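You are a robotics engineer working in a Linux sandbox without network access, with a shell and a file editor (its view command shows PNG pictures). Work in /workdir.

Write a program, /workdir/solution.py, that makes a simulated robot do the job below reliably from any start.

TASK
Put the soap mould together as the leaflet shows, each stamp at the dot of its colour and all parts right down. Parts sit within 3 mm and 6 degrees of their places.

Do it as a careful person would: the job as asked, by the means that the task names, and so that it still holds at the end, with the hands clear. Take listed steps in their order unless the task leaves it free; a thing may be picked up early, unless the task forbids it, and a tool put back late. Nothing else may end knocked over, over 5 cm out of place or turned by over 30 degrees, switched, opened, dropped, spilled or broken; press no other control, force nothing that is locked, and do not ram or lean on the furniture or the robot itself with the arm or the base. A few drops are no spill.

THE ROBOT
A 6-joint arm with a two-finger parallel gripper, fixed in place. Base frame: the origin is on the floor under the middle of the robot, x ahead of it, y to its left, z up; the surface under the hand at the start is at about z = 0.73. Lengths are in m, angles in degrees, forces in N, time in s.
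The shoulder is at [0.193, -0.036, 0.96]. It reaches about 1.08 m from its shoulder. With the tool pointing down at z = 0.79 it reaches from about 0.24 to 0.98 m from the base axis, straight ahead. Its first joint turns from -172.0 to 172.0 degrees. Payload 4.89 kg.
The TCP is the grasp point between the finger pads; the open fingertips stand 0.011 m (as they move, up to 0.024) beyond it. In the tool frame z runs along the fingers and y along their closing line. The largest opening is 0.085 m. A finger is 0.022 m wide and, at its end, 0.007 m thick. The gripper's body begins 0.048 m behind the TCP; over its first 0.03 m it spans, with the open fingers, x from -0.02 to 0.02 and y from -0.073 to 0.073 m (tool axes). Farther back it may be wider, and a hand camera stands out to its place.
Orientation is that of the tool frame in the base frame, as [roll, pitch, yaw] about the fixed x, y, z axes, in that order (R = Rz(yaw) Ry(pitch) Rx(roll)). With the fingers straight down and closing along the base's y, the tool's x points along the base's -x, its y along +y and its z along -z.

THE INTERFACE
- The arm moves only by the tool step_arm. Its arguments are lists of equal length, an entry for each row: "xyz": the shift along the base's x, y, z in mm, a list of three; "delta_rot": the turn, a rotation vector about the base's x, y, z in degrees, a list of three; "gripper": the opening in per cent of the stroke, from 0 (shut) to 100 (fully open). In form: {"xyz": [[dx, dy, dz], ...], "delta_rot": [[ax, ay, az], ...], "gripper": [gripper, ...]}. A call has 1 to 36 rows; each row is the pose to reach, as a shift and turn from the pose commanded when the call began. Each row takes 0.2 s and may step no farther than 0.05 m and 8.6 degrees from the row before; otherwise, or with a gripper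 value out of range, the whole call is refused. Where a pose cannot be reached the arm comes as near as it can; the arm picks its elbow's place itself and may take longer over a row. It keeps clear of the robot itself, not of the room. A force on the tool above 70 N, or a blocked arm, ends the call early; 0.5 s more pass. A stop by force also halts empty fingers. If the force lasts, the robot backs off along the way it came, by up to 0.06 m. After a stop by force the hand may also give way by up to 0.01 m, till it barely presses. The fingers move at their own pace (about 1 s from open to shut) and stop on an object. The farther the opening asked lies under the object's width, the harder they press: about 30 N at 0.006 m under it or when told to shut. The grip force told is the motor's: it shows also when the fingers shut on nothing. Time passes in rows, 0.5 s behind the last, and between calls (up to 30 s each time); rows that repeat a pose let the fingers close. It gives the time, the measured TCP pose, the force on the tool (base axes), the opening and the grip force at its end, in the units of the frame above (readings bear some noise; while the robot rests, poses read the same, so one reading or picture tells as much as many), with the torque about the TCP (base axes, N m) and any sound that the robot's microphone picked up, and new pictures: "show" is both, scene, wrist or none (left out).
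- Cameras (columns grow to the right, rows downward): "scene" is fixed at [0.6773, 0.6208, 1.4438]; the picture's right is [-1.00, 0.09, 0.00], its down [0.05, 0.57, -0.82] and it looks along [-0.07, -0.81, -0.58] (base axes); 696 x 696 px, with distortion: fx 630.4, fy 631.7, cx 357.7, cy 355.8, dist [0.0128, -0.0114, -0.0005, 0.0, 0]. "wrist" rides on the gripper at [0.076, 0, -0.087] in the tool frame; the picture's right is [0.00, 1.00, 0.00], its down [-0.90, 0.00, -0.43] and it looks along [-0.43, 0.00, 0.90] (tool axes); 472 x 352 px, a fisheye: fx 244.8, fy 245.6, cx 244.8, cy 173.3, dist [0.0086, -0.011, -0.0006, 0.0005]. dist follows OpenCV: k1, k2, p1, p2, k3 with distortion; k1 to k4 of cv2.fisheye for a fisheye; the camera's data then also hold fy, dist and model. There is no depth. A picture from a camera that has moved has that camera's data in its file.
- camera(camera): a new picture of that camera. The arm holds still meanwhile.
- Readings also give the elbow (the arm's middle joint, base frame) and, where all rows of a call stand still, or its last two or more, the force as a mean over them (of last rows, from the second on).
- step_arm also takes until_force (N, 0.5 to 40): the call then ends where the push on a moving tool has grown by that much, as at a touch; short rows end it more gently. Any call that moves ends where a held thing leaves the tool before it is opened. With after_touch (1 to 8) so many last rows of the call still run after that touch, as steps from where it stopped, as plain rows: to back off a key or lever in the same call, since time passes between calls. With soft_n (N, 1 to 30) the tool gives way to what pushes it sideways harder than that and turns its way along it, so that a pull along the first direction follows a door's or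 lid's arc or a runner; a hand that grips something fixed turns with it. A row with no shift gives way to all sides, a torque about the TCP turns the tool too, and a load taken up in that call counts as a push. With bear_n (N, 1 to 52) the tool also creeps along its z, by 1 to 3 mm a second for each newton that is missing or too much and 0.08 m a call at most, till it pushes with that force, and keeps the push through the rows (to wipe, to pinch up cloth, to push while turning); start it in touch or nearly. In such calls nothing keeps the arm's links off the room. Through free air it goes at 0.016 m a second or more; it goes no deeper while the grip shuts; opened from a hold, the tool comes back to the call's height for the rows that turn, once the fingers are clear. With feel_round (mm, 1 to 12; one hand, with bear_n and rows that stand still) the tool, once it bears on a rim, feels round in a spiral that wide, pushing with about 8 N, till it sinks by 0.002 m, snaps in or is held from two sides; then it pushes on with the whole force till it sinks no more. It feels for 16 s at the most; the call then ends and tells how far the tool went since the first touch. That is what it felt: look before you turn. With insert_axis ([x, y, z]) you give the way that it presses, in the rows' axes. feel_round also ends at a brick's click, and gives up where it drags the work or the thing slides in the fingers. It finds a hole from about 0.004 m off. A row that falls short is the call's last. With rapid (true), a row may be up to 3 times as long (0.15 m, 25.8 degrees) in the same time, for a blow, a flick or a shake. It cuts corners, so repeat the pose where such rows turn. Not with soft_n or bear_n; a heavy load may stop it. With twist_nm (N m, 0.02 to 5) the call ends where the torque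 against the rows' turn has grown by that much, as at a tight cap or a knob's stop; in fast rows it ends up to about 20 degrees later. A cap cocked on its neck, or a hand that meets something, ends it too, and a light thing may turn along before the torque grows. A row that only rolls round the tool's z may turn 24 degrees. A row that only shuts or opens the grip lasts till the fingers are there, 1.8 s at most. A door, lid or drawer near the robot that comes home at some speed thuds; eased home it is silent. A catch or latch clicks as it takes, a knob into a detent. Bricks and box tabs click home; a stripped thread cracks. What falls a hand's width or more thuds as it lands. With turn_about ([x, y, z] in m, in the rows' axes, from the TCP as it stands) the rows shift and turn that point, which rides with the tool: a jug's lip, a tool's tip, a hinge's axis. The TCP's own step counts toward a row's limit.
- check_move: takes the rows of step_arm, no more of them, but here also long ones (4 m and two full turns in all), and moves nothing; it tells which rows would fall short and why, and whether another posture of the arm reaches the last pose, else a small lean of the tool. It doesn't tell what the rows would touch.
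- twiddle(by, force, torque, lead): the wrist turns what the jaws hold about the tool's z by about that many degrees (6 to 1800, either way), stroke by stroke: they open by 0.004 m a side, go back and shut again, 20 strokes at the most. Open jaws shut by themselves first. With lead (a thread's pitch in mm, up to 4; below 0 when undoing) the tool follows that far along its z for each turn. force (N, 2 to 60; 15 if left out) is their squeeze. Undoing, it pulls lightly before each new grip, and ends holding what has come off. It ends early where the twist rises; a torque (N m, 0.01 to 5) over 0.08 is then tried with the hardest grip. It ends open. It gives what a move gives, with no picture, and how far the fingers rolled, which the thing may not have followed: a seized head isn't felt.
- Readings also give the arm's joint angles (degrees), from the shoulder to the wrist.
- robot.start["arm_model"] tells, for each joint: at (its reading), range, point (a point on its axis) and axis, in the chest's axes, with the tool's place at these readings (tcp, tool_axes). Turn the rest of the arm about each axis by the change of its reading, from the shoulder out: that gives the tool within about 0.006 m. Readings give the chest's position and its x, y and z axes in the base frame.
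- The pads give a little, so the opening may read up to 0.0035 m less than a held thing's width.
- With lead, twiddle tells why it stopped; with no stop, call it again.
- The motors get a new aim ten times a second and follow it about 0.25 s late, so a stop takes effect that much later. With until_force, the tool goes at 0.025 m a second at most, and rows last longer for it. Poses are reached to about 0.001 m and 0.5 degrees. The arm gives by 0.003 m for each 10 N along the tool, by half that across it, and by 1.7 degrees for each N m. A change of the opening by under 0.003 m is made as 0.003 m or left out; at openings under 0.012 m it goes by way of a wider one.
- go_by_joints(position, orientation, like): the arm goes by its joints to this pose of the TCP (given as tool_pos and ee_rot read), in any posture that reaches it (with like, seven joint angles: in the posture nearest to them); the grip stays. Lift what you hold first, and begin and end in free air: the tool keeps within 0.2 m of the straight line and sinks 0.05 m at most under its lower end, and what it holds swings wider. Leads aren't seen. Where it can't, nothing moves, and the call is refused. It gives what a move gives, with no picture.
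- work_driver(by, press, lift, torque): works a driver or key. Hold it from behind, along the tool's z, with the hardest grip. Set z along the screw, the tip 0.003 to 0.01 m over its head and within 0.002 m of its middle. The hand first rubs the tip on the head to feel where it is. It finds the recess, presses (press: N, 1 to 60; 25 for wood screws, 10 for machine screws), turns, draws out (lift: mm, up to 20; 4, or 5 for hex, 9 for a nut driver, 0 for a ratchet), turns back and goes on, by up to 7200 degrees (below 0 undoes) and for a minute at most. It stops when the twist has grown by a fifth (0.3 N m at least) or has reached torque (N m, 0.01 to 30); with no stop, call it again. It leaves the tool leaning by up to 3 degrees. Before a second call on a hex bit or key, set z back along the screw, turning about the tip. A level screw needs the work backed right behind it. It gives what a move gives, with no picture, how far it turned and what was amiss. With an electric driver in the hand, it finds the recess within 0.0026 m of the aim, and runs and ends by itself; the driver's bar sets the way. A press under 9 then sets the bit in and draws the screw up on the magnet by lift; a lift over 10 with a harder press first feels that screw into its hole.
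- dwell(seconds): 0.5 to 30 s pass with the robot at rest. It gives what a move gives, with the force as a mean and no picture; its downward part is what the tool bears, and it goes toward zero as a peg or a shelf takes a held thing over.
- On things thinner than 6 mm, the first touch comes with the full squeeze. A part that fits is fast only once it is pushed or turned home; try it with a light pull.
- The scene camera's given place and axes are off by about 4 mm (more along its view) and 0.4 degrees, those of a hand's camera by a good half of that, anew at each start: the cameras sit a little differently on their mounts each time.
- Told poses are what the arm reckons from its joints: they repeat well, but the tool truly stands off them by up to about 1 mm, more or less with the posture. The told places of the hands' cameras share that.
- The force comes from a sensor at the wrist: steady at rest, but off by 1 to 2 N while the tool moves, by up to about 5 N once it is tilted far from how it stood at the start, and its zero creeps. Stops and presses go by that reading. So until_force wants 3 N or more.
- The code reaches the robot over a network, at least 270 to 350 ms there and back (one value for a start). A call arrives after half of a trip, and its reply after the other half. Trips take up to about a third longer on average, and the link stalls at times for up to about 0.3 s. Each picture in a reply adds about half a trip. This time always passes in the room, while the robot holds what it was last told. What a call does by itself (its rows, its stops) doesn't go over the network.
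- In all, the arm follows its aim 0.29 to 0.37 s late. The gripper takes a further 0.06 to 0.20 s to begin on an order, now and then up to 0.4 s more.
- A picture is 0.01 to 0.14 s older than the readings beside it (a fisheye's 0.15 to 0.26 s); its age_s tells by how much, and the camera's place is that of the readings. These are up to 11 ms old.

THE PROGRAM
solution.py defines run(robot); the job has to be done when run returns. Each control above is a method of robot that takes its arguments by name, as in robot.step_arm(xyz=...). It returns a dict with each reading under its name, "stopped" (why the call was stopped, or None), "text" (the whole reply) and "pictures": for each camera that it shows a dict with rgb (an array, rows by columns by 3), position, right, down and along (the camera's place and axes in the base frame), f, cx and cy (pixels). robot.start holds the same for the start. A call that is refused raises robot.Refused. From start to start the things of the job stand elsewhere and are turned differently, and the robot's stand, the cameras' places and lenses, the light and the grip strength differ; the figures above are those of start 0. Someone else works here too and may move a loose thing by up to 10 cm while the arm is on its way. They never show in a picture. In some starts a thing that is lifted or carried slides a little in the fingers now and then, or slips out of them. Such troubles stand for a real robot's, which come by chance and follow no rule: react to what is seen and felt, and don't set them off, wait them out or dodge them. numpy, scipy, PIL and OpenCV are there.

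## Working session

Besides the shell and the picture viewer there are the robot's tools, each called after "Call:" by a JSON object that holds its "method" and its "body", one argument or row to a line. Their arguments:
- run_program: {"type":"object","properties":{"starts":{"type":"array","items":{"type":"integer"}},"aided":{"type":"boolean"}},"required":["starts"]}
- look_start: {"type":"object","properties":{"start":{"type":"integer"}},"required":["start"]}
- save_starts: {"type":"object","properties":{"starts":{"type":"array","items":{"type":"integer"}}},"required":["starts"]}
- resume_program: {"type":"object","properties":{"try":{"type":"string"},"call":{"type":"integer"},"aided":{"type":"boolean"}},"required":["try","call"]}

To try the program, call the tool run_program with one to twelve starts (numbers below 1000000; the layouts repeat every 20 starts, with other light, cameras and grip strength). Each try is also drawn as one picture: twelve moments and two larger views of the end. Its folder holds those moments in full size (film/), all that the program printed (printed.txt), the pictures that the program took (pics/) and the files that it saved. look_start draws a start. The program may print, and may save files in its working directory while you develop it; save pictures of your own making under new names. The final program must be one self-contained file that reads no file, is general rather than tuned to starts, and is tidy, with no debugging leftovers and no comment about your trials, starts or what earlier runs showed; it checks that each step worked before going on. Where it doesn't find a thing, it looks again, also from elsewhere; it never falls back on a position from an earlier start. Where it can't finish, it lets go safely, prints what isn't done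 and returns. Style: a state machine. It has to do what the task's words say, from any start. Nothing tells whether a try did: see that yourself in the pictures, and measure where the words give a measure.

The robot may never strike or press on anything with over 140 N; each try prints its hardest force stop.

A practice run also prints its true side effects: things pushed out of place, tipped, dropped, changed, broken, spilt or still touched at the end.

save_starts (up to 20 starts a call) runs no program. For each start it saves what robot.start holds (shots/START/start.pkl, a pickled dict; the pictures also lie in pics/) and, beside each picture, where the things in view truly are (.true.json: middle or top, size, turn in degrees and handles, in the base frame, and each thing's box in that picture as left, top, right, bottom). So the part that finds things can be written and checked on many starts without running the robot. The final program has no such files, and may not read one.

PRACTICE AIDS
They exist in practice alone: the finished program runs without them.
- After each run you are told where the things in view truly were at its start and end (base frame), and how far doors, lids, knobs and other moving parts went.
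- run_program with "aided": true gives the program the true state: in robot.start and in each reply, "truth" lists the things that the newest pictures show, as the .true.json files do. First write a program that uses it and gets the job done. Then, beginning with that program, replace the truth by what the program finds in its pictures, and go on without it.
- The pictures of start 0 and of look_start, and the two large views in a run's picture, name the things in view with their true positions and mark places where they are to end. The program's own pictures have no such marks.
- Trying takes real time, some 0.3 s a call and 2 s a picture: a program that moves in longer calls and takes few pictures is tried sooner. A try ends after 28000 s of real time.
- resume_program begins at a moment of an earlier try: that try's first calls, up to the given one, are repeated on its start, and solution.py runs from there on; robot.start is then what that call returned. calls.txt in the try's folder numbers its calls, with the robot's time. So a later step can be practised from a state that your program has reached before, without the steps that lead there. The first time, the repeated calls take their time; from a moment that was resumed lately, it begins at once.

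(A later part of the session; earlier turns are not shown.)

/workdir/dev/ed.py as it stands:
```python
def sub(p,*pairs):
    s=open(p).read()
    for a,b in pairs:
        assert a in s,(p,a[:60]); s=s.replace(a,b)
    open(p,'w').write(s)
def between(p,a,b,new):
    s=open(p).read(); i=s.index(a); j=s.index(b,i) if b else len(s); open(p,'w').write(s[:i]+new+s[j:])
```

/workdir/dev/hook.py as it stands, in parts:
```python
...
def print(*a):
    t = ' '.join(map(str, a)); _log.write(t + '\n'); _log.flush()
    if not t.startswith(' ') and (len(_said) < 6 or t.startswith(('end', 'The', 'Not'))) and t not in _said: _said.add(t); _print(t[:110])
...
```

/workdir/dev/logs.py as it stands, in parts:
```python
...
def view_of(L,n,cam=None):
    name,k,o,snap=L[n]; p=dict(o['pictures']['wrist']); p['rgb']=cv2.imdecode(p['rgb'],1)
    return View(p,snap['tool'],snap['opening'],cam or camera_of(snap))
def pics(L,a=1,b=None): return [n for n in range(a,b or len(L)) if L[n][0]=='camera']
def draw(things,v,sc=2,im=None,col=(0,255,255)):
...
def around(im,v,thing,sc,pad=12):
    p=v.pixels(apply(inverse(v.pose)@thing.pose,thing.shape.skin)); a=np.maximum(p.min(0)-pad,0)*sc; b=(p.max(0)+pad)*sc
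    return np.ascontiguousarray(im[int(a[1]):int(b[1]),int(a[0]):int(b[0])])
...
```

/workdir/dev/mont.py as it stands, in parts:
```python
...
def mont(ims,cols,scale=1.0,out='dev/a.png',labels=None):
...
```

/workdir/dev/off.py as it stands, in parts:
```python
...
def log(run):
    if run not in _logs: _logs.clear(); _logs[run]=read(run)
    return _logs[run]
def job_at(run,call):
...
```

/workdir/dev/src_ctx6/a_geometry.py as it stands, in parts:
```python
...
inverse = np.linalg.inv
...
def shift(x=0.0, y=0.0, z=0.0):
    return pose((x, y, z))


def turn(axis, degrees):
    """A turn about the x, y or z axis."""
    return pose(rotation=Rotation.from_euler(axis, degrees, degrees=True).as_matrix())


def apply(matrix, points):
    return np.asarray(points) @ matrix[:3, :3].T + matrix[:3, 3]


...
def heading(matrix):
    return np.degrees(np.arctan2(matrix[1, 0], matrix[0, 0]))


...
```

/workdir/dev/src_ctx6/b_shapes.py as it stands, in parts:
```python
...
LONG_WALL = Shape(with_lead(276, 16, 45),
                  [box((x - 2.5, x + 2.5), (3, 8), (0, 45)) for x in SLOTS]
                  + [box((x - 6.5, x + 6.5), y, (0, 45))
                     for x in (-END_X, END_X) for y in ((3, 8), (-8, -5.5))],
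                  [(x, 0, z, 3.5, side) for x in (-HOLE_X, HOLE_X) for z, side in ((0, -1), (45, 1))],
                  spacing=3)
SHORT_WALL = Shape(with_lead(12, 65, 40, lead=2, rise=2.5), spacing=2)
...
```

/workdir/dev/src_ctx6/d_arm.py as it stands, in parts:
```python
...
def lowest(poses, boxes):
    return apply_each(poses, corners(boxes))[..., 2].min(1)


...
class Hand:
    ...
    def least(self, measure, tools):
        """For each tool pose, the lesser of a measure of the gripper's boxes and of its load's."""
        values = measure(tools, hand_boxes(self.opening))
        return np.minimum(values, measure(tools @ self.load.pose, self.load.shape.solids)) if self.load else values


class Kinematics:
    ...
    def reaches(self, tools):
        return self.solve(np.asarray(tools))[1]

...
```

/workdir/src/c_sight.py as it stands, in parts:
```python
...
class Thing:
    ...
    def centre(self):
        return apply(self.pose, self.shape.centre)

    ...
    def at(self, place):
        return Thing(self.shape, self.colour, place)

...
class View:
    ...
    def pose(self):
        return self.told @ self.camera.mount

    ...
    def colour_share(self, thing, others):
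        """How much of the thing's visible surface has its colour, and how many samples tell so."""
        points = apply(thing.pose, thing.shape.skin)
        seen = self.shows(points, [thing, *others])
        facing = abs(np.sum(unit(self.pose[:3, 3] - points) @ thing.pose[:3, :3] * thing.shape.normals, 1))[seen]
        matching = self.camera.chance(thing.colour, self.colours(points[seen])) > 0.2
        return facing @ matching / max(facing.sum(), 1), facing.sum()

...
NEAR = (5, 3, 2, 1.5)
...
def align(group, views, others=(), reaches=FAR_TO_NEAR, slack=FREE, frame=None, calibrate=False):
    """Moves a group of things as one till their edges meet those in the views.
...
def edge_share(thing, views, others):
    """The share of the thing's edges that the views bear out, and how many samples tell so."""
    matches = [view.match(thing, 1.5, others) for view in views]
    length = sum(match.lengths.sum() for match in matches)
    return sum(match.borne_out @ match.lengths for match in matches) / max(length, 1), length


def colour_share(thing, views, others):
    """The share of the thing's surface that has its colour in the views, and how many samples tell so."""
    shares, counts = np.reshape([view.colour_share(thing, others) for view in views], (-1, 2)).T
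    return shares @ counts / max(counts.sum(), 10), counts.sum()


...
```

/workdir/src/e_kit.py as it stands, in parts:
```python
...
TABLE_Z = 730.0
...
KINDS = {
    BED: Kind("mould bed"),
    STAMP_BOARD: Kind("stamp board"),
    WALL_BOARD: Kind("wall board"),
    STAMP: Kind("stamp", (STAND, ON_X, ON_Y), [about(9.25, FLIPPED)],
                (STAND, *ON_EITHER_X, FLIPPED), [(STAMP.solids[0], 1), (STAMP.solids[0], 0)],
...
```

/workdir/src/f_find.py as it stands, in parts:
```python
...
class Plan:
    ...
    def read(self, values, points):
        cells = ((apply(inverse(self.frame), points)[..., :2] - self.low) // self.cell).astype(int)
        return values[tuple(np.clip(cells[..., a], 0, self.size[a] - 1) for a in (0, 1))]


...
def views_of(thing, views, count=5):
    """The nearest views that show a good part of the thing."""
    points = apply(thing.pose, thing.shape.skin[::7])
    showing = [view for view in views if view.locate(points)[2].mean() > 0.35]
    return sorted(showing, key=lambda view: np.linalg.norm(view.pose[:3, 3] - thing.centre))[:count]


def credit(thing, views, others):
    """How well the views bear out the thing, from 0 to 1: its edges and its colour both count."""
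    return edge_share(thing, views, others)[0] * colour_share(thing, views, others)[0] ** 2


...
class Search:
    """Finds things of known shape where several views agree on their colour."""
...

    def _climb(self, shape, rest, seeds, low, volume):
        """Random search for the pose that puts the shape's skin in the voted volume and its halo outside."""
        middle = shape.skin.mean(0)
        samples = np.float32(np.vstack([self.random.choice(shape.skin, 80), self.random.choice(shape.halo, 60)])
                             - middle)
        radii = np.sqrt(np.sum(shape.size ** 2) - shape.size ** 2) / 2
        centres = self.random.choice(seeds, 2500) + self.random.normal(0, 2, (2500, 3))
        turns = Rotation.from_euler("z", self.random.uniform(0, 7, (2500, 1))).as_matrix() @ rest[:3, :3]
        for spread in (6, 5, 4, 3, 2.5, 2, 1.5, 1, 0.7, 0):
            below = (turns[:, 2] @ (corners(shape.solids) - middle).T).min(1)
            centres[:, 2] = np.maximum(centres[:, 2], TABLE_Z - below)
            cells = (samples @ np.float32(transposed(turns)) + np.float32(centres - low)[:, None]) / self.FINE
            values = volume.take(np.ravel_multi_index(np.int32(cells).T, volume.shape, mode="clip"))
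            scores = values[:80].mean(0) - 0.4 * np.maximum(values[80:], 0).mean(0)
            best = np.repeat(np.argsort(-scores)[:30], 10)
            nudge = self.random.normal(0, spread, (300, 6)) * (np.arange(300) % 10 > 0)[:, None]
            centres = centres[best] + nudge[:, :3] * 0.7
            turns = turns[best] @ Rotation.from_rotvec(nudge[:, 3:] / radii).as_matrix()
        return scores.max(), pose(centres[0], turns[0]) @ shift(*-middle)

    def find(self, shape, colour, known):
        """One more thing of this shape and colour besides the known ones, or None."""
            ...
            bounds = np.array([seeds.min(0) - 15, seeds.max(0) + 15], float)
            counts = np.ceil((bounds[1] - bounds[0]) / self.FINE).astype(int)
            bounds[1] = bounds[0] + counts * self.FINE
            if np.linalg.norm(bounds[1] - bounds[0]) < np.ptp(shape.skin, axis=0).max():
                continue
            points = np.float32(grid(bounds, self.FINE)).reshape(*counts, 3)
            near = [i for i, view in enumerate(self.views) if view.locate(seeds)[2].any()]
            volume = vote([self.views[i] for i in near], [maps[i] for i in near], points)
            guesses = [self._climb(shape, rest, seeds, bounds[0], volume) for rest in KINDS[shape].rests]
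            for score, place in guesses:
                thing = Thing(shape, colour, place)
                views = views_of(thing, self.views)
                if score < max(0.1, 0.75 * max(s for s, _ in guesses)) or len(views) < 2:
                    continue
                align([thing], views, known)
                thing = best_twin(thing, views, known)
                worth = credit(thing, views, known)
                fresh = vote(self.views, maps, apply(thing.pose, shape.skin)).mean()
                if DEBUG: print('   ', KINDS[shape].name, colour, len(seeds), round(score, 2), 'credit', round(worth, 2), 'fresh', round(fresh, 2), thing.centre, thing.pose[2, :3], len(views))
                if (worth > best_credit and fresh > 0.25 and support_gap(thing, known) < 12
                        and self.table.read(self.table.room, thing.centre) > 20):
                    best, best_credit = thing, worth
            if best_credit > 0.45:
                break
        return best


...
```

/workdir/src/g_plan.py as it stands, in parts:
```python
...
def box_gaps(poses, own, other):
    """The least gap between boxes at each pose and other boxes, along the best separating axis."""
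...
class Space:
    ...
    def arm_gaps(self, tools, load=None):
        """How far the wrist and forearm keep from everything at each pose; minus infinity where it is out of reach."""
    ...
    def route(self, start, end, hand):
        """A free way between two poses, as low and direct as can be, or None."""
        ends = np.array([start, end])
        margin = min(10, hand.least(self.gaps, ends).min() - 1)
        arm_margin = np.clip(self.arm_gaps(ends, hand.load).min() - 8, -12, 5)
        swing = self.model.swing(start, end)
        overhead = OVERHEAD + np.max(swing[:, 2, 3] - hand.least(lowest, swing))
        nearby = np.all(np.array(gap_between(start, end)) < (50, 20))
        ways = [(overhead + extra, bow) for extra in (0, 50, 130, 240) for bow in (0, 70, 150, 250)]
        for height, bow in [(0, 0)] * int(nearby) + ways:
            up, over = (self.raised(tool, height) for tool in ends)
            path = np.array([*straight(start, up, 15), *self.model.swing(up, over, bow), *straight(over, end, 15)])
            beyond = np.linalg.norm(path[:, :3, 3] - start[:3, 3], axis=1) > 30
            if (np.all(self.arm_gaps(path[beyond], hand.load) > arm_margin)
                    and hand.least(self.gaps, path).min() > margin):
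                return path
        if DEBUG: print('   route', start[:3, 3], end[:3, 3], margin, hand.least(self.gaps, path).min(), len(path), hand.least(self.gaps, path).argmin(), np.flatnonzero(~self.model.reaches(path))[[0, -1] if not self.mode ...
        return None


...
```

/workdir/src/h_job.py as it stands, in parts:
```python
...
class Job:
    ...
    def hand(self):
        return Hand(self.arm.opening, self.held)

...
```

```bash
cd /workdir; cat dev/logs.py; cat dev/hook.py; ls runs/016_start58 | head -30; sed -n 150,342p src/c_sight.py
```

```text
exec(open('/workdir/dev/lib.py').read())
BYNAME={k.name:s for s,k in KINDS.items()}
def read(run):
    d=f'/workdir/{run}' if run.startswith('fake') else f'/workdir/runs/{run}'; L=[]
    for fn in sorted(glob.glob(d+'/log*.pkl'),key=lambda s:(len(s),s)):
        f=open(fn,'rb')
        while True:
            try: L.append(pickle.load(f))
            except Exception: break
    return L   # L[0]=start, L[n]=call n
def things_of(snap): return [Thing(BYNAME[n],c,P.copy()) for n,c,P,_ in snap['things']]
def camera_of(snap):
    c=Camera(); c.mount=snap['mount']; c.balance(snap['grey']); return c
def view_of(L,n,cam=None):
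    name,k,o,snap=L[n]; p=dict(o['pictures']['wrist']); p['rgb']=cv2.imdecode(p['rgb'],1)
    return View(p,snap['tool'],snap['opening'],cam or camera_of(snap))
def pics(L,a=1,b=None): return [n for n in range(a,b or len(L)) if L[n][0]=='camera']
def draw(things,v,sc=2,im=None,col=(0,255,255)):
    if im is None: im=cv2.resize(v.rgb,None,fx=sc,fy=sc,interpolation=cv2.INTER_CUBIC)
    for t in things:
        e=t.shape.edges(apply(inverse(t.pose),v.pose[:3,3])); P=apply(t.pose,e[0])
        if not len(P): continue
        P=P[v.shows(apply(t.pose,e[0]+.3*e[2]),[o for o in things if o is not t])]
        for p in v.pixels(apply(inverse(v.pose),P)):
            q=np.round((p+.5)*sc-.5).astype(int); im[q[1],q[0]]=col
    return im
def scene(L,n):
    snap=L[n][3]; T=things_of(snap)
    if snap.get('held') is not None:
        for t,r in zip(T,snap['things']):
            if r[3]: t.pose=snap['tool']@snap['held']
    return T
def show(L,ns,cols=2,sc=1.5,over=True,nxt=1,crop=None):
    ims=[]
    for n in ns:
        v=view_of(L,n); m=min(n+nxt,len(L)-2); T=things_of(L[m][3]); snap=L[m][3]
        if snap.get('held') is not None:
            for t,r in zip(T,snap['things']):
                if r[3]: t.pose=L[n][3]['tool']@snap['held']
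        im=draw(T if over else [],v,sc)
        if crop: im=im[int(crop[1]*sc):int(crop[3]*sc),int(crop[0]*sc):int(crop[2]*sc)]
        ims.append(np.ascontiguousarray(im))
    mont(ims,cols,labels=ns)
def resid(thing,v,others,sc=3,reach=1.5,im=None):
    """green: borne out; red: not"""
    if im is None: im=cv2.resize(v.rgb,None,fx=sc,fy=sc,interpolation=cv2.INTER_CUBIC)
    m=v.match(thing,reach,others); P,off,w,ln=m.points,m.offsets,m.weights,m.lengths
    for p,o,ww,l in zip(v.pixels(apply(inverse(v.pose),P)),off,w,ln):
        q=np.round((p+.5)*sc-.5).astype(int); good=min(3*ww,1)*np.exp(-(o/.9)**2)
        cv2.circle(im,tuple(map(int,q)),1,(0,255,0) if good>.5 else (255,0,0) if ww>.15 else (0,0,255),-1)
    return im
def around(im,v,thing,sc,pad=12):
    p=v.pixels(apply(inverse(v.pose)@thing.pose,thing.shape.skin)); a=np.maximum(p.min(0)-pad,0)*sc; b=(p.max(0)+pad)*sc
    return np.ascontiguousarray(im[int(a[1]):int(b[1]),int(a[0]):int(b[0])])
def tool_of(o): return pose(np.array(o['tool_pos'])*1000,Rotation.from_euler('xyz',o['ee_rot'],degrees=True).as_matrix())
def aims(L):
    """(n, aim before, rows, tool after) per step call; aim is rebuilt as the program does"""
    aim=tool_of(L[0]); out=[]
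    for n in range(1,len(L)-1):
        name,k,o,s=L[n]
        if name!='step_arm': continue
        if s.get('aim') is not None: aim=s['aim']
        rows=[pose(aim[:3,3]+d,Rotation.from_rotvec(r,degrees=True).as_matrix()@aim[:3,:3]) for d,r in zip(k['xyz'],k['delta_rot'])]; T=tool_of(o)
        out.append((n,aim,rows,T)); d,a=gap_between(T,rows[-1]); aim=T if o['stopped'] or d>8 or a>4 else rows[-1]
    return out
TN={'stamp':'soap stamp','long wall':'long mould','short wall':'short mould','divider':'divider','yoke':'yoke','pin':'pin','mould bed':'bed'}
def truth_of(L,n,thing):
    c=[t for t in L[n][2].get('truth',[]) if TN[KINDS[thing.shape].name] in t['name']]
    if not c: return None
    return min(c,key=lambda t:np.linalg.norm(np.array(t['centre'])*1000-thing.centre))
def part_at(L,n,nxt=1):
    snap=L[min(n+nxt,len(L)-2)][3]
    for t,r in zip(things_of(snap),snap['things']):
        if r[3]:
            if snap['held'] is not None and L[n][3]['held'] is not None: t.pose=L[n][3]['tool']@snap['held']
            return t
def story(L,a,b,text=False):
    for n in range(a,b):
        name,k,o,snap=L[n]
        if name=='camera':
            p=part_at(L,n); t=p and truth_of(L,n,p)
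            if t: print(n,snap['state'][:4],'pic est',p.centre.round(1),'tilt',round(np.degrees(np.arccos(p.pose[2,2])),1),'yaw',round(heading(p.pose)),'| true-est',(np.array(t['centre'])*1000-p.centre).round(1),'tilt',t['tilt'],'yaw',t['yaw'])
        elif snap['state'] not in('survey',):
            opts={x:y for x,y in k.items() if x not in('xyz','delta_rot','gripper')}
            print(n,snap['state'][:4],len(k['xyz']),np.round(k['xyz'][-1],1),opts or '','->',(np.array(o['tool_pos'])*1000-snap['tool'][:3,3]).round(1),'F',o['ft_force'],'op',round(o['opening']*1000,1),(o['stopped'] or '')[:(300 if text else 25)], *([l for l in o['text'].splitlines() if not any(l.startswith(x) for x in ('clock','tool_pos','ee_rot','ft_force','moment','opening','gripper_f','joint','elbow','chest','stopped'))] if text else []))


import resource, pickle, time, traceback
DEBUG = True
np.set_printoptions(suppress=True, precision=2, linewidth=170)
_print = print; _said = set()
_log = open('log.txt', 'w')
def print(*a):
    t = ' '.join(map(str, a)); _log.write(t + '\n'); _log.flush()
    if not t.startswith(' ') and (len(_said) < 6 or t.startswith(('end', 'The', 'Not'))) and t not in _said: _said.add(t); _print(t[:110])
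class Spy:
    def __init__(s, robot):
        s.r = robot; s.start = robot.start; s.Refused = robot.Refused; s.f = open('log0.pkl', 'wb'); s.chunk = 0; s.n = 0; s.tabled = False; s.pics = 0; s.clock = 0
        pickle.dump(robot.start, s.f)
    def __getattr__(s, name):
        def call(**k):
            o = getattr(s.r, name)(**k); s.n += 1; c = dict(o); s.clock = o.get('clock', s.clock); j = s.job
            if o.get('pictures'):
                s.pics += 1
                c['pictures'] = {n: dict(p, rgb=cv2.imencode('.png', p['rgb'])[1]) for n, p in o['pictures'].items()}
            if j.table and not s.tabled: s.tabled = True; pickle.dump(j.table.__dict__, open('table.pkl', 'wb'))
            snap = dict(things=[(KINDS[t.shape].name, t.colour, t.pose.copy(), t is j.part) for t in j.mould + j.boards + j.loose], held=j.held and j.held.pose.copy(),
                        mount=j.camera.mount, grey=j.camera.grey, state=s.state, tool=j.arm.tool, opening=j.arm.opening, move=j.move and (j.move.grasp, j.move.width, j.move.target, j.move.seat and j.seats.index(j.move.seat)))
            if s.f.tell() > 30e6: s.f.close(); s.chunk += 1; s.f = open(f'log{s.chunk}.pkl', 'wb')
            pickle.dump((name, k, c, snap), s.f); s.f.flush()
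            return o
        return call
def run(robot):
    spy = Spy(robot); job = spy.job = Job(spy)
    def wrap(name):
        f = getattr(job, name)
        def g():
            spy.state = name
            if name == STOP or spy.clock > CAP: raise SystemExit
            print(' >', name, 'call', spy.n, 'pic', spy.pics, 't', round(spy.clock), 'cpu', round(time.process_time()), job.part.name if job.part else '')
            return f()
        g.__name__ = name; setattr(job, name, g)
    for name in STATES.split(): wrap(name)
    try: job.run()
    except SystemExit: pass
    except Exception: print(traceback.format_exc()[-150:]); _log.write(traceback.format_exc())
    print('end calls', spy.n, 'pics', spy.pics, 't', round(spy.clock), 'cpu', round(time.process_time()), 'loose', len(job.loose), 'setbacks', job.setbacks, 'MB', resource.getrusage(0).ru_maxrss // 1024)
    pickle.dump(('end', {}, {}, dict(things=[(KINDS[t.shape].name, t.colour, t.pose.copy(), False) for t in job.mould + job.boards + job.loose])), spy.f); spy.f.close()
CAP = 2700
STATES = 'find_bed calibrate survey choose inspect pick lift carry set_down line_up insert verify final_check refind_bed recover finish'
calls.txt
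film
film.png
log.txt
log0.pkl
log1.pkl
log2.pkl
pics
printed.txt
solution.py
table.pkl
    def paint(self, mask, thing):
        """Fills the thing's silhouette in a mask."""
        to_camera = inverse(self.pose) @ thing.pose
        for solid in thing.shape.solids:
            cuts = np.linspace(*solid[:, 0], int((solid[1, 0] - solid[0, 0]) / 40) + 2)
            for span in zip(cuts, cuts[1:]):
                local = apply(to_camera, corners(np.c_[span, solid[:, 1:]]))
                if local[:, 2].min() > 0:
                    cv2.fillConvexPoly(mask, cv2.convexHull(np.int32(self.pixels(local).round())), 1)

    def leave_out(self, thing):
        mask = np.zeros(self.usable.shape, np.uint8)
        self.paint(mask, thing)
        self.usable &= cv2.dilate(mask, np.ones((9, 9))) == 0

    def colour_share(self, thing, others):
        """How much of the thing's visible surface has its colour, and how many samples tell so."""
        points = apply(thing.pose, thing.shape.skin)
        seen = self.shows(points, [thing, *others])
        facing = abs(np.sum(unit(self.pose[:3, 3] - points) @ thing.pose[:3, :3] * thing.shape.normals, 1))[seen]
        matching = self.camera.chance(thing.colour, self.colours(points[seen])) > 0.2
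        return facing @ matching / max(facing.sum(), 1), facing.sum()

    def match(self, thing, reach, others):
        """Looks for the thing's edges within reach pixels of where they should be.

        Far searches go by the colour's border, near ones by contrast.
        """
        to_camera = inverse(self.pose) @ thing.pose
        edges = thing.shape.edges(inverse(to_camera)[:3, 3])
        keep = self.shows(apply(thing.pose, edges[0] + 0.3 * edges[2]), others) & (edges[3] | (reach < 4))
        points, along, outward, outline, numbers = (column[keep] for column in edges)
        if not len(points):
            return Match(np.flatnonzero(keep), *np.zeros((2, 0, 3)), *np.zeros((3, 0)))
        local = apply(to_camera, points)
        pixels = self.pixels(local)
        slopes = np.stack([self.pixels(local + axis / 100) - pixels for axis in to_camera[:3, :3].T], -1) * 100
        tangent = np.einsum("nij,nj->ni", slopes, along)
        lengths = np.minimum(np.linalg.norm(tangent, axis=1) * thing.shape.spacing / 3, 2)
        tangent = unit(tangent)
        normal = tangent[:, ::-1] * (1, -1)
        normal *= np.where(np.einsum("ni,nij,nj->n", normal, slopes, outward) < 0, -1, 1)[:, None]

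        steps = np.arange(-reach - 2.5, reach + 2.6, 0.5)
        across = pixels[:, None] + steps[:, None] * normal[:, None]
        profile = np.mean([blend(self.rgb, across + k * tangent[:, None], cv2.INTER_CUBIC)
                           for k in (-1, 0, 1)], 0)
        mine = self.camera.chance(thing.colour, profile)
        free = blend(self.usable.view(np.uint8), across, cv2.INTER_NEAREST)
        if reach >= 4:
            strength = np.maximum(-ndimage.gaussian_filter1d(mine, 2.5, 1, order=1, mode="nearest"), 0) * 7
            fitting = free
        else:
            contrast = np.linalg.norm(ndimage.gaussian_filter1d(profile, 1.2, 1, order=1, mode="nearest"), axis=2)
            strength = (contrast - 1.5) / 6
            inner, outer = np.roll(mine, 3, 1), np.roll(mine, -3, 1)
            fitting = free * (0.25 + np.where(outline[:, None], inner * (1 - 0.7 * outer), 1))
        before, here, after = strength[:, 4:-6], strength[:, 5:-5], strength[:, 6:-4]
        peaks = (here >= before) & (here > after) & (here > 0)
        merit = peaks * np.sqrt(abs(here)) * (fitting * np.exp(-0.5 * (steps / reach) ** 2))[:, 5:-5]
        best = np.arange(len(merit)), merit.argmax(1)
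        curve = np.minimum(before[best] - 2 * here[best] + after[best], -1e-6)
        offsets = steps[5:-5][best[1]] + np.clip((before[best] - after[best]) / curve / 4, -0.5, 0.5)
        weights = np.clip(here[best], 0, 1) * (merit[best] > 0)

        apart = ~crowded(pixels, normal, outline, numbers)
        pull = np.einsum("ni,nij->nj", normal, slopes) @ thing.pose[:3, :3].T
        return Match(*(column[apart] for column in (
            np.flatnonzero(keep), apply(thing.pose, points), pull, offsets, weights, lengths)))


def crowded(pixels, normals, outline, numbers):
    """Which edge samples lie too near another edge to be told from it; of two outlines the outer counts."""
    pairs = cKDTree(pixels).query_pairs(3.8, output_type="ndarray")
    one, other = np.vstack([pairs, pairs[:, ::-1]]).T
    covered = (outline[other] & (np.sum(normals[one] * normals[other], 1) > 0.7)
               & (np.sum(normals[one] * (pixels[other] - pixels[one]), 1) > 0.05))
    lost = (numbers[one] != numbers[other]) & (covered | ~outline[one])
    return np.isin(np.arange(len(pixels)), one[lost])


FREE = (20, 20, 20, 15, 15, 15)
LEVEL = (20, 20, 0.001, 0.001, 0.001, 15)
SOFT_PADS = (0.2, 0.5, 0.2, 0.7, 0.2, 0.7)
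BETWEEN_PADS = (0.2, 0.1, 2, 0.1, 2, 0.1)
SLIDES, SWINGS = (0, 2, 4, 6, 9, 12), (0, -5, 5, -11, 11)   # mm, degrees: how a held part may have moved
FAR_TO_NEAR = (12, 8, 6, 4, 3, 2, 1.5)
NEAR = (5, 3, 2, 1.5)


def leverage(frame, match):
    """How the pixels of edge points move with a shift and turn about the frame's axes."""
    pull = match.pull @ frame[:3, :3]
    return np.c_[pull, np.cross(apply(inverse(frame), match.points), pull)]


def align(group, views, others=(), reaches=FAR_TO_NEAR, slack=FREE, frame=None, calibrate=False):
    """Moves a group of things as one till their edges meet those in the views.

    The slack tells how far (mm, degrees) they may be off along and about the frame's axes.
    With calibrate, the camera's place on its mount is corrected as well.
    """
    frame = pose(group[0].centre, group[0].pose[:3, :3]) if frame is None else frame
    stiffness = np.r_[slack[:3], np.radians(slack[3:]), [3] * 3, [0.01] * 3][:12 if calibrate else 6] ** -2.0
    gone = np.zeros(len(stiffness))
    for reach in reaches:
        rows = []
        for view, thing in itertools.product(views, group):
            match = view.match(thing, reach, [t for t in (*group, *others) if t is not thing])
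            mount = [-leverage(view.pose, match)] if calibrate else []
            rows.append(np.column_stack([leverage(frame, match), *mount, match.offsets,
                                         match.weights * match.lengths]))
        rows = np.vstack(rows)
        slopes, offsets, step = rows[:, :-2], rows[:, -2], np.zeros(len(gone))
        for tolerance in (1.0, 0.5, 0.3, 0.25, 0.25):
            weights = rows[:, -1] / (1 + ((offsets - slopes @ step) / (tolerance * reach)) ** 2)
            weights *= min(1, 3 / reach) ** 2
            step = np.linalg.solve((slopes.T * weights) @ slopes + np.diag(stiffness),
                                   (slopes.T * weights) @ offsets - stiffness * gone)
        gone += step
        motion = frame @ from_twist(step[:6]) @ inverse(frame)
        frame = motion @ frame
        for thing in group:
            thing.pose = motion @ thing.pose
        if calibrate:
            views[0].camera.mount = views[0].camera.mount @ from_twist(step[6:])


def edge_share(thing, views, others):
    """The share of the thing's edges that the views bear out, and how many samples tell so."""
    matches = [view.match(thing, 1.5, others) for view in views]
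    length = sum(match.lengths.sum() for match in matches)
    return sum(match.borne_out @ match.lengths for match in matches) / max(length, 1), length


def colour_share(thing, views, others):
    """The share of the thing's surface that has its colour in the views, and how many samples tell so."""
    shares, counts = np.reshape([view.colour_share(thing, others) for view in views], (-1, 2)).T
    return shares @ counts / max(counts.sum(), 10), counts.sum()


def best_fit(thing, places, views, others, slack, frame=None):
    """Fits the thing closely from each of the places; gives the best share of edges borne out, and that pose."""
    fits = [thing.at(place) for place in places]
    for fit in fits:
        align([fit], views, others, (2, 2, 1.5), slack, frame)
    return max(((edge_share(fit, views, others)[0], fit.pose) for fit in fits), key=lambda fit: fit[0])


def traced(thing, view, others):
    """The thing's shape with only those edges that the view shows clearly, each just where it is seen.

    Fitted to a later view from the same place, it tells how the thing has moved, free of the shape's errors.
    """
    back = inverse(thing.pose)
    match = view.match(thing, 2, others)
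    seen = match.points + match.pull * (match.offsets / np.sum(match.pull ** 2, 1))[:, None]
    clear = match.weights > 0.3
    edges = [column[match.rows[clear]] for column in thing.shape.edges(apply(back, view.pose[:3, 3]))]
    shape = copy.copy(thing.shape)
    shape.edges = lambda eye: (apply(back, seen[clear]), *edges[1:])
    return shape




def motion_evidence(before, after, view, others):
    """How clearly the view shows that traced edges have moved so; positive where it is beyond doubt.

    Only edges count that the motion would shift in the picture, and a greater motion needs more of them.
    """
    old, new = (view.match(thing, 1.5, others) for thing in (before, after))
    _, were, are = np.intersect1d(old.rows, new.rows, return_indices=True)
    shifted, found = np.ones(len(old.rows)), np.zeros(len(old.rows))
    shifted[were] = abs(np.sum(new.pull[are] * (new.points[are] - old.points[were]), 1)) > 1.3
    found[were] = new.borne_out[are]
    size = np.linalg.norm(after.centre - before.centre) + gap_between(before.pose, after.pose)[1]
    return (old.lengths * shifted) @ (found - 1.6 * old.borne_out - 0.1) - 2.5 - 0.25 * size


def motion_in_hand(seen, pads, slants, view, others):
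    """How traced edges have slid down or swung between the pads, as a motion in the base frame."""
    seen = seen.at(seen.pose)
    align([seen], [view], others, (2, 2, 1.5), SOFT_PADS, pads)
    hanging = pads @ turn("y", np.degrees(np.arctan2(-pads[2, 0], -pads[2, 2])))
    fits = [seen.at(hanging @ shift(z=slide) @ turn("y", swing) @ inverse(hanging)
                    @ pads @ turn("x", slant) @ inverse(pads) @ seen.pose)
            for slide, swing, slant in itertools.product(SLIDES, SWINGS, slants)]
    for fit in fits:
        align([fit], [view], others, (2, 2, 1.5), BETWEEN_PADS, hanging)
    evidence = [motion_evidence(seen, fit, view, others) for fit in fits]
    if DEBUG and max(evidence) > -1.5: print('   HELD' if max(evidence) > 0 else '   held', round(max(evidence), 1), (to_twist(inverse(pads) @ fits[np.argmax(evidence)].pose @ inverse(seen.pose) @ pads) * [1, 1, 1, 57, 57, 57]).round(1))
    return fits[np.argmax(evidence)].pose @ inverse(seen.pose) if max(evidence) > 0 else np.eye(4)
```

```bash
cd /workdir; cp -r src dev/src_ctx8; grep -n "short wall" runs/016_start58/log.txt | head -30; sed -n 1,60p runs/016_start58/log.txt | cut -c1-200
```

```text
22:    short wall wood 581 0.6 credit 0.59 fresh 0.58 [1056.28 -268.96  748.69] [-0.02 -0.    1.  ] 5
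23:    short wall wood 581 0.61 credit 0.49 fresh 0.63 [1057.63 -271.7   747.4 ] [-0.07  0.03  1.  ] 5
24:    short wall wood 581 0.56 credit 0.5 fresh 0.64 [1058.17 -273.34  746.89] [-0.13  0.05  0.99] 5
25:    short wall wood 611 0.58 credit 0.27 fresh 0.62 [901.01 -67.59 745.24] [-0.92 -0.1  -0.37] 5
26:    short wall wood 611 0.59 credit 0.26 fresh 0.61 [899.52 -67.34 746.49] [-0.92 -0.06 -0.37] 5
27:    short wall wood 611 0.53 credit 0.61 fresh 0.34 [884.04 -63.83 750.17] [0.04 1.   0.01] 5
272: > inspect call 405 pic 146 t 880 cpu 114 short wall
275: > pick call 409 pic 148 t 900 cpu 119 short wall
279: > lift call 416 pic 150 t 922 cpu 119 short wall
280: > carry call 418 pic 150 t 925 cpu 119 short wall
281: > set_down call 421 pic 151 t 934 cpu 119 short wall
283: > inspect call 426 pic 152 t 943 cpu 119 short wall
286: > pick call 432 pic 154 t 953 cpu 120 short wall
290: > lift call 439 pic 156 t 969 cpu 121 short wall
291: > carry call 441 pic 156 t 973 cpu 121 short wall
292: > line_up call 443 pic 157 t 976 cpu 121 short wall
295: > insert call 447 pic 159 t 980 cpu 121 short wall
297: > verify call 452 pic 159 t 997 cpu 121 short wall
302: > inspect call 459 pic 162 t 1007 cpu 128 short wall
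305: > pick call 467 pic 166 t 1031 cpu 134 short wall
309: > lift call 475 pic 168 t 1055 cpu 134 short wall
310: > carry call 477 pic 168 t 1059 cpu 134 short wall
312: > recover call 480 pic 169 t 1070 cpu 134 short wall
313: > carry call 481 pic 169 t 1071 cpu 134 short wall
315: > recover call 484 pic 170 t 1082 cpu 139 short wall
316: > carry call 485 pic 170 t 1084 cpu 139 short wall
318: > recover call 488 pic 171 t 1094 cpu 143 short wall
319: > carry call 489 pic 171 t 1095 cpu 143 short wall
321: > recover call 492 pic 172 t 1105 cpu 147 short wall
322: > carry call 493 pic 172 t 1106 cpu 147 short wall
 > find_bed call 0 pic 0 t 0 cpu 1 
   bed 0.81
 > calibrate call 2 pic 1 t 5 cpu 1 
   cal [0.7  0.65 0.63] 1.0 [ 0.04 -1.04  0.8 ] [131. 137. 143.]
 > survey call 8 pic 4 t 26 cpu 2 
   bed 0.59 [ 0.8 -0.2  0.1]
    long wall wood 13094 0.67 credit 0.67 fresh 0.82 [ 986.21 -104.14  764.72] [-0.01  0.01  1.  ] 5
    long wall wood 13094 0.61 credit 0.29 fresh 0.57 [1077.46  -22.78  760.66] [ 0.14 -0.99  0.09] 5
    long wall wood 6956 0.51 credit 0.59 fresh 0.58 [1069.84   11.47  763.31] [ 0.02 -0.03  1.  ] 5
    long wall wood 6956 0.52 credit 0.43 fresh 0.59 [1077.54   11.12  756.75] [ 0.12 -0.99  0.05] 5
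    stamp purple 403 0.83 credit 0.55 fresh 0.9 [ 432.86 -665.83  735.98] [-0.01 -0.04  1.  ] 5
    stamp purple 403 0.79 credit 0.55 fresh 0.9 [ 432.87 -665.84  735.97] [-0.01 -0.04  1.  ] 5
    stamp green 457 0.81 credit 0.64 fresh 0.89 [ 432.96 -464.01  747.98] [-0.03  0.    1.  ] 5
    stamp green 457 0.8 credit 0.64 fresh 0.89 [ 432.96 -464.    747.99] [ 0.03 -0.    1.  ] 5
    stamp green 457 0.77 credit 0.33 fresh 0.78 [ 432.67 -461.18  756.79] [0.14 0.41 0.9 ] 5
    stamp yellow 621 0.82 credit 0.55 fresh 0.98 [ 501.79 -523.47  750.17] [ 0.04 -0.06  1.  ] 5
    stamp yellow 621 0.78 credit 0.53 fresh 0.99 [ 500.98 -524.33  749.94] [0.03 0.   1.  ] 5
    stamp yellow 621 0.78 credit 0.53 fresh 0.99 [ 500.93 -524.4   749.93] [-0.02 -0.    1.  ] 5
    stamp pink 601 0.82 credit 0.5 fresh 0.93 [ 402.68 -564.04  751.97] [-0.01 -0.14  0.99] 5
    stamp pink 601 0.75 credit 0.5 fresh 0.93 [ 402.68 -564.06  751.94] [0.01 0.14 0.99] 5
    stamp pink 601 0.72 credit 0.5 fresh 0.93 [ 402.72 -564.08  751.94] [-0.01 -0.14  0.99] 5
    short wall wood 581 0.6 credit 0.59 fresh 0.58 [1056.28 -268.96  748.69] [-0.02 -0.    1.  ] 5
    short wall wood 581 0.61 credit 0.49 fresh 0.63 [1057.63 -271.7   747.4 ] [-0.07  0.03  1.  ] 5
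    short wall wood 581 0.56 credit 0.5 fresh 0.64 [1058.17 -273.34  746.89] [-0.13  0.05  0.99] 5
    short wall wood 611 0.58 credit 0.27 fresh 0.62 [901.01 -67.59 745.24] [-0.92 -0.1  -0.37] 5
    short wall wood 611 0.59 credit 0.26 fresh 0.61 [899.52 -67.34 746.49] [-0.92 -0.06 -0.37] 5
    short wall wood 611 0.53 credit 0.61 fresh 0.34 [884.04 -63.83 750.17] [0.04 1.   0.01] 5
    yoke yellow 471 0.68 credit 0.46 fresh 0.76 [ 897.91 -153.52  758.2 ] [ 0.02 -0.01  1.  ] 5
    yoke yellow 471 0.7 credit 0.46 fresh 0.76 [ 897.92 -153.51  758.2 ] [-0.02  0.01  1.  ] 5
    yoke yellow 471 0.58 credit 0.24 fresh 0.59 [ 892.42 -155.56  779.61] [ 0.48  0.   -0.87] 5
    yoke yellow 376 0.68 credit 0.47 fresh 0.71 [ 788.66 -171.22  750.8 ] [-0.07 -0.12  0.99] 5
    yoke yellow 376 0.65 credit 0.47 fresh 0.71 [ 788.66 -171.23  750.79] [0.07 0.12 0.99] 5
    pin red 48 0.85 credit 0.51 fresh 0.76 [ 641.63 -622.94  779.71] [-0.    0.01  1.  ] 5
    pin red 48 0.82 credit 0.28 fresh 0.65 [ 646.42 -602.1   786.58] [0.02 0.75 0.67] 5
    pin red 56 0.8 credit 0.33 fresh 0.65 [ 583.84 -661.92  816.03] [ 0.02  0.88 -0.47] 4
    pin red 56 0.76 credit 0.51 fresh 0.73 [ 602.91 -660.53  780.17] [0.01 0.05 1.  ] 4
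    pin red 29 0.57 credit 0.46 fresh 0.5 [ 564.28 -697.69  780.75] [-0.    0.03  1.  ] 5
    pin red 29 0.54 credit 0.3 fresh 0.5 [ 555.44 -698.75  783.02] [-0.02  0.39  0.92] 5
   found 2 17
 > choose call 32 pic 16 t 67 cpu 24 
   costs [2.5 2.5 2.2 5.6]
 > inspect call 32 pic 16 t 67 cpu 29 yellow stamp
   inspect 0.83 [ 502. -525.  749.] [-0. -0.  1.]
   plan 2.4 seat lean [0. 0.] 
 > pick call 36 pic 18 t 104 cpu 30 yellow stamp
   near [0.86 1.  ]
   near [0.78 1.  ]
   grip 54.0 54.0 [-0.6  0.6 -0.2  0.1 -0.  -0.1]
 > lift call 43 pic 20 t 120 cpu 30 yellow stamp
 > carry call 45 pic 20 t 123 cpu 30 yellow stamp
 > line_up call 48 pic 21 t 131 cpu 31 yellow stamp
   bed 0.81 [-0.4  0.2 -0.1]
   bed 0.76 [ 0.1  0.  -0. ]
 > insert call 52 pic 23 t 135 cpu 31 yellow stamp
   bed 0.69 [-0.1  0.   0.1]
   in 0.0 [ 0.5 -0.6 -0.2]
 > verify call 57 pic 24 t 144 cpu 31 yellow stamp
   bed 0.74 [-0.1 -0.2 -0. ]
   sits 0.92 [0.35 0.   0.46] rival 0.94 [0.49 0.29 0.59] col 1.0
 > choose call 64 pic 27 t 153 cpu 32 
```

```bash
cd /workdir; cat > dev/p1.py <<'EOF'
exec(open('dev/ed.py').read())
sub('src/g_plan.py',
("""            if (np.all(self.arm_gaps(path[beyond], hand.load) > arm_margin)
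                    and hand.least(self.gaps, path).min() > margin):
""","""            beyond[:self.model.reaches(path).argmax()] = False
            if (np.all(self.arm_gaps(path[beyond], hand.load) > arm_margin)
                    and hand.least(self.gaps, path).min() > margin):
"""))
sub('src/f_find.py',
('''def credit(thing, views, others):
    """How well the views bear out the thing, from 0 to 1: its edges and its colour both count."""
    return edge_share(thing, views, others)[0] * colour_share(thing, views, others)[0] ** 2
''','''def plates(things):
    return [thing for thing in things if thing.colour == "board"]


def credit(thing, views, others):
    """How well the views bear out the thing, from 0 to 1: by its edges and its colour, and by not being sunk in."""
    gaps = [box_gaps((inverse(board.pose) @ thing.pose)[None], thing.shape.solids, board.shape.solids[:1])[0]
            for board in plates(others)]
    sunk = -min([lowest(thing.pose[None], thing.shape.solids)[0] - TABLE_Z, *gaps])
    return (edge_share(thing, views, others)[0] * colour_share(thing, views, others)[0] ** 2
            * np.interp(sunk, (5, 12), (1, 0.3)))
'''),
("""            guesses = [self._climb(""","""            for board in plates(known):
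                local, (low, high) = apply(inverse(board.pose), points), board.shape.solids[0]
                volume[np.all((local > low + (3, 3, -99)) & (local < high - 3), -1)] = -1
            guesses = [self._climb("""),
("worth > best_credit and fresh > 0.25 and","worth > best_credit and (fresh > 0.25 or worth > 0.5) and"),
)
EOF
python3 dev/p1.py; python3 dev/build.py; cat dev/lib.py | head -30
cat > dev/t_58.py <<'EOF'
exec(open('dev/off.py').read())
DEBUG=True
run='016_start58'; job=job_at(run,32); L=log(run)
views=[view_of(L,n,job.camera) for n in pics(L,9,33)]
print(len(views))
for t in L[32][2].get('truth',[]) or L[0]['truth']:
    if 'short' in t['name']: print(t)
known=job.mould+job.boards+[t for t in job.loose if t.shape is LONG_WALL]
for seed in range(2):
    s=Search(views,job.table,np.random.default_rng(seed)); k=list(known)
    for i in range(2):
        f=s.find(SHORT_WALL,'wood',k); print('->',f.centre.round(),f.pose[2,:3].round(2)); k.append(f)
EOF
python3 dev/t_58.py
```

```text
2213 lines
import sys,glob,pickle,time,os
sys.path.insert(0,'/workdir/dev')
for _f in sorted(glob.glob('/workdir/src/*.py')): exec(compile(open(_f).read(),_f,'exec'))
from mont import mont
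np.set_printoptions(suppress=True,precision=2,linewidth=170)
12
{'name': 'short mould wall', 'centre': [0.891, -0.072, 0.762], 'size': [0.012, 0.065, 0.04], 'yaw': 42.0, 'tilt': 0, 'foot_top_z': [0.742, 0.782]}
{'name': 'short mould wall', 'centre': [1.056, -0.266, 0.75], 'size': [0.012, 0.065, 0.04], 'yaw': -59.0, 'tilt': 0, 'foot_top_z': [0.73, 0.77]}
    short wall wood 581 0.6 credit 0.59 fresh 0.59 [1056.3  -268.97  748.69] [0.02 0.   1.  ] 5
    short wall wood 581 0.63 credit 0.59 fresh 0.58 [1056.26 -268.96  748.69] [ 0.02 -0.    1.  ] 5
    short wall wood 581 0.53 credit 0.07 fresh 0.59 [1054.24 -264.11  749.94] [-0.49  0.7   0.53] 5
-> [1056. -269.  749.] [0.02 0.   1.  ]
    short wall wood 611 0.62 credit 0.08 fresh 0.63 [901.69 -67.1  745.89] [-0.93  0.11  0.35] 5
    short wall wood 611 0.61 credit 0.15 fresh 0.61 [898.83 -65.77 745.8 ] [-0.93 -0.   -0.38] 5
    short wall wood 611 0.51 credit 0.18 fresh 0.34 [884.   -63.85 750.18] [0.03 1.   0.01] 5Traceback (most recent call last):
  File "/workdir/dev/t_58.py", line 12, in <module>
    f=s.find(SHORT_WALL,'wood',k); print('->',f.centre.round(),f.pose[2,:3].round(2)); k.append(f)
                                              ^^^^^^^^
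AttributeError: 'NoneType' object has no attribute 'centre'
```

```bash
cd /workdir; cat >> dev/t_58.py <<'EOF'
EOF
cat > dev/t_58.py <<'EOF'
exec(open('dev/off.py').read())
DEBUG=True
run='016_start58'; job=job_at(run,32); L=log(run)
ns=pics(L,9,33)
views=[view_of(L,n,job.camera) for n in ns]
known=job.mould+job.boards+[t for t in job.loose if t.shape is LONG_WALL]
for b in job.boards: print(b.pose[:3,3],heading(b.pose))
for t in L[0]['truth']:
    if 'board' in t['name'] or 'tray' in t['name']: print(t)
T=Thing(SHORT_WALL,'wood',shift(891,-72,742)@turn('z',42))
V=views_of(T,views); print('true',credit(T,V,known),edge_share(T,V,known),colour_share(T,V,known))
T2=T.at(T.pose); align([T2],V,known,NEAR); print(T2.centre,credit(T2,V,known))
old=Search._climb
def cl(self,shape,rest,seeds,low,volume):
    s,p=old(self,shape,rest,seeds,low,volume); t=Thing(shape,'wood',p); print('climb',round(s,2),t.centre,p[2,:3],round(heading(p)),credit(t,V,known)); G.append(t); return s,p
G=[]
Search._climb=cl
s=Search(views,job.table,np.random.default_rng(0)); k=list(known)
for i in range(2):
    f=s.find(SHORT_WALL,'wood',k); k.append(f)
mont([around(draw([T],v,3),v,T,3,25) for v in V]+[around(draw([G[3]],v,3),v,T,3,25) for v in V],5)
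EOF
python3 dev/t_58.py
```

```text
[ 536.21 -552.74  730.  ] -135.3812572314034
[ 962.59 -129.68  730.  ] -135.44141659510473
true 0.6056332779397866 (np.float64(0.6438416702672622), np.float64(254.83653445819726)) (np.float64(0.9698740166720522), np.float64(533.18385201245))
[891.42 -73.6  762.34] 0.77505105981775
climb 0.6 [1057.89 -270.32  751.91] [-0.34  0.03  0.94] 114 0.3391896487736982
climb 0.63 [1053.02 -269.82  757.89] [-0.19 -0.2  -0.96] 114 0.24113081063648037
climb 0.53 [1053.77 -270.74  758.07] [-0.74  0.67  0.05] 137 0.14791921467729857
    short wall wood 581 0.6 credit 0.59 fresh 0.59 [1056.3  -268.97  748.69] [0.02 0.   1.  ] 5
    short wall wood 581 0.63 credit 0.59 fresh 0.58 [1056.26 -268.96  748.69] [ 0.02 -0.    1.  ] 5
    short wall wood 581 0.53 credit 0.07 fresh 0.59 [1054.24 -264.11  749.94] [-0.49  0.7   0.53] 5
climb 0.62 [898.01 -70.73 753.72] [-0.75  0.    0.67] -133 0.20059944884277045
climb 0.61 [894.86 -72.64 754.64] [-0.78 -0.02 -0.62] -129 0.1347544239776765
climb 0.51 [880.31 -66.32 768.54] [ 0.42  0.91 -0.07] 22 0.144396053050696
    short wall wood 611 0.62 credit 0.08 fresh 0.63 [901.69 -67.1  745.89] [-0.93  0.11  0.35] 5
    short wall wood 611 0.61 credit 0.15 fresh 0.61 [898.83 -65.77 745.8 ] [-0.93 -0.   -0.38] 5
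    short wall wood 611 0.51 credit 0.18 fresh 0.34 [884.   -63.85 750.18] [0.03 1.   0.01] 5
climb -0.46 [ 706.85 -330.7   751.36] [ 0.44 -0.05  0.9 ] 2 0.0017825752010641135
climb -0.44 [ 703.95 -342.29  753.46] [-0.84 -0.55  0.04] -174 0.002134902167204818
climb -0.48 [ 704.53 -356.06  764.68] [-0.12  0.99  0.05] 163 0.0024866577209235992
climb 0.09 [ 785.67 -183.57  758.81] [-0.25 -0.16  0.96] 168 0.0065297228164904785
climb 0.05 [ 785.55 -186.49  758.16] [-0.52  0.16 -0.84] 162 0.004965346071091768
climb 0.03 [ 782.88 -182.1   761.89] [0.39 0.46 0.8 ] -17 0.005763419059334427
climb -0.56 [ 733.73 -320.95  751.43] [0.21 0.03 0.98] -85 0.0013836694148705465
climb -0.56 [ 720.14 -313.51  758.18] [-0.93  0.12 -0.34] -152 0.0006347832945399728
climb -0.49 [ 742.47 -307.91  767.2 ] [-0.17  0.98  0.06] 159 0.001133001153104935
```

View /workdir/dev/a.png

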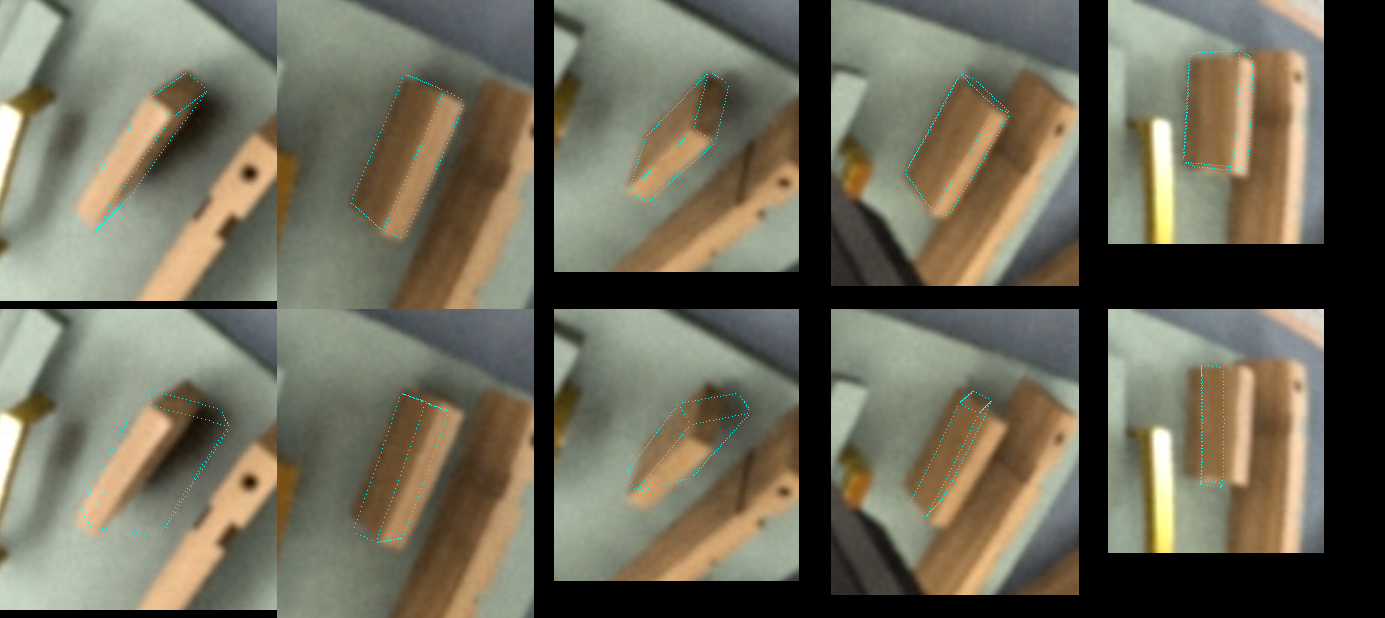

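```bash
cd /workdir; cat > dev/p2.py <<'EOF'
exec(open('dev/ed.py').read())
sub('src/f_find.py',
('''    def _climb(self, shape, rest, seeds, low, volume):''','''    def _climb(self, shape, rest, level, seeds, low, volume):'''),
('''        radii = np.sqrt(np.sum(shape.size ** 2) - shape.size ** 2) / 2
''','''        swing = (abs(rest[2, :3]) if level else 1) * 2 / np.sqrt(np.sum(shape.size ** 2) - shape.size ** 2)
'''),
('nudge[:, 3:] / radii','nudge[:, 3:] * swing'),
('''            guesses = [self._climb(shape, rest, seeds, bounds[0], volume) for rest in KINDS[shape].rests]
''','''            guesses = [self._climb(shape, rest, level, seeds, bounds[0], volume)
                       for rest in KINDS[shape].rests for level in (True, False)]
'''))
EOF
python3 dev/p2.py; sed -i 's/def cl(self,shape,rest,seeds/def cl(self,shape,rest,level,seeds/; s/old(self,shape,rest,seeds/old(self,shape,rest,level,seeds/' dev/t_58.py; python3 dev/t_58.py; ls dev
```

```text
[ 536.21 -552.74  730.  ] -135.3812572314034
[ 962.59 -129.68  730.  ] -135.44141659510473
true 0.6056332779397866 (np.float64(0.6438416702672622), np.float64(254.83653445819726)) (np.float64(0.9698740166720522), np.float64(533.18385201245))
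[891.42 -73.6  762.34] 0.77505105981775
climb 0.55 [1057.37 -270.12  750.  ] [0. 0. 1.] 116 0.43218665212187846
climb 0.62 [1057.02 -269.81  751.82] [ 0.53 -0.09  0.84] -68 0.2967787092452188
climb 0.46 [1047.88 -264.04  760.56] [-1.  0.  0.] -96 0.11893842513728073
climb 0.58 [1060.2  -267.18  757.08] [-0.61 -0.26 -0.75] 113 0.278917189358269
climb 0.29 [1046.93 -272.93  763.61] [0. 1. 0.] 105 0.06757284224167881
climb 0.54 [1047.93 -259.24  762.23] [ 0.82  0.57 -0.01] -48 0.11098919422029487
    short wall wood 581 0.55 credit 0.59 fresh 0.58 [1056.27 -268.96  748.68] [ 0.02 -0.    1.  ] 5
    short wall wood 581 0.62 credit 0.59 fresh 0.58 [1056.29 -268.97  748.69] [-0.02 -0.    1.  ] 5
    short wall wood 581 0.58 credit 0.49 fresh 0.63 [1057.76 -272.07  747.4 ] [-0.09  0.03  1.  ] 5
    short wall wood 581 0.54 credit 0.22 fresh 0.59 [1049.37 -260.39  760.13] [ 0.64 -0.52  0.56] 5
climb 0.57 [890.86 -75.05 763.86] [0. 0. 1.] 42 0.5764245817301404
climb 0.64 [893.72 -69.49 754.08] [-0.7  -0.02  0.72] -129 0.2087333206931228
climb 0.53 [898.86 -69.28 746.65] [-1. -0.  0.] 32 0.11716125492383053
climb 0.62 [892.36 -76.3  758.59] [-0.54  0.03 -0.84] -129 0.23319663809815927
climb 0.52 [885.89 -67.28 770.6 ] [-0.  1.  0.] -136 0.19268215966827043
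climb 0.49 [881.08 -70.1  770.43] [0.21 0.98 0.01] 41 0.23449163564212427
    short wall wood 611 0.57 credit 0.78 fresh 0.66 [891.42 -73.61 762.34] [0. 0. 1.] 5
    short wall wood 611 0.64 credit 0.08 fresh 0.63 [901.7  -67.08 745.85] [-0.93  0.11  0.35] 5
    short wall wood 611 0.53 credit 0.14 fresh 0.6 [899.06 -65.79 745.56] [-0.93  0.   -0.38] 5
    short wall wood 611 0.62 credit 0.21 fresh 0.68 [895.72 -72.25 755.42] [-0.63  0.06  0.77] 5
    short wall wood 611 0.52 credit 0.39 fresh 0.48 [885.06 -62.58 775.89] [ 0.07 -1.   -0.02] 5
    short wall wood 611 0.49 credit 0.18 fresh 0.34 [884.04 -63.74 750.17] [0.04 1.   0.01] 5
a.png
b.png
base.py
build.py
colours.pkl
colours.py
data.py
ed.py
eps.py
exp.sh
exp1.py
fake.py
geo.py
hold_res0.pkl
hold_res1.pkl
hook.py
insp_015_start31.pkl
insp_015_start32.pkl
insp_015_start33.pkl
insp_015_start37.pkl
insp_015_start38.pkl
insp_015_start39.pkl
insp_015_start43.pkl
insp_015_start46.pkl
insp_015_start49.pkl
judge.py
layouts.pkl
lib.py
logs.py
m0.png
m1.png
m2.png
m3.png
m4.png
meas.py
mk_holds.py
mk_insp.py
mklay.py
mont.py
mounts.pkl
off.py
p1.py
p2.py
restore.py
shape0.py
src_ctx4
src_ctx5
src_ctx6
src_ctx8
st.sh
t1.py
t2.py
t_58.py
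t_find.py
t_hold.py
t_hold2.py
t_ins.py
t_lay.py
t_plan.py
t_slide.py
t_table.py
t_twin.py
t_twin2.py
t_up.py
t_up2.py
t_up3.py
t_up4.py
t_up5.py
truths.txt
wallfits.pkl
```

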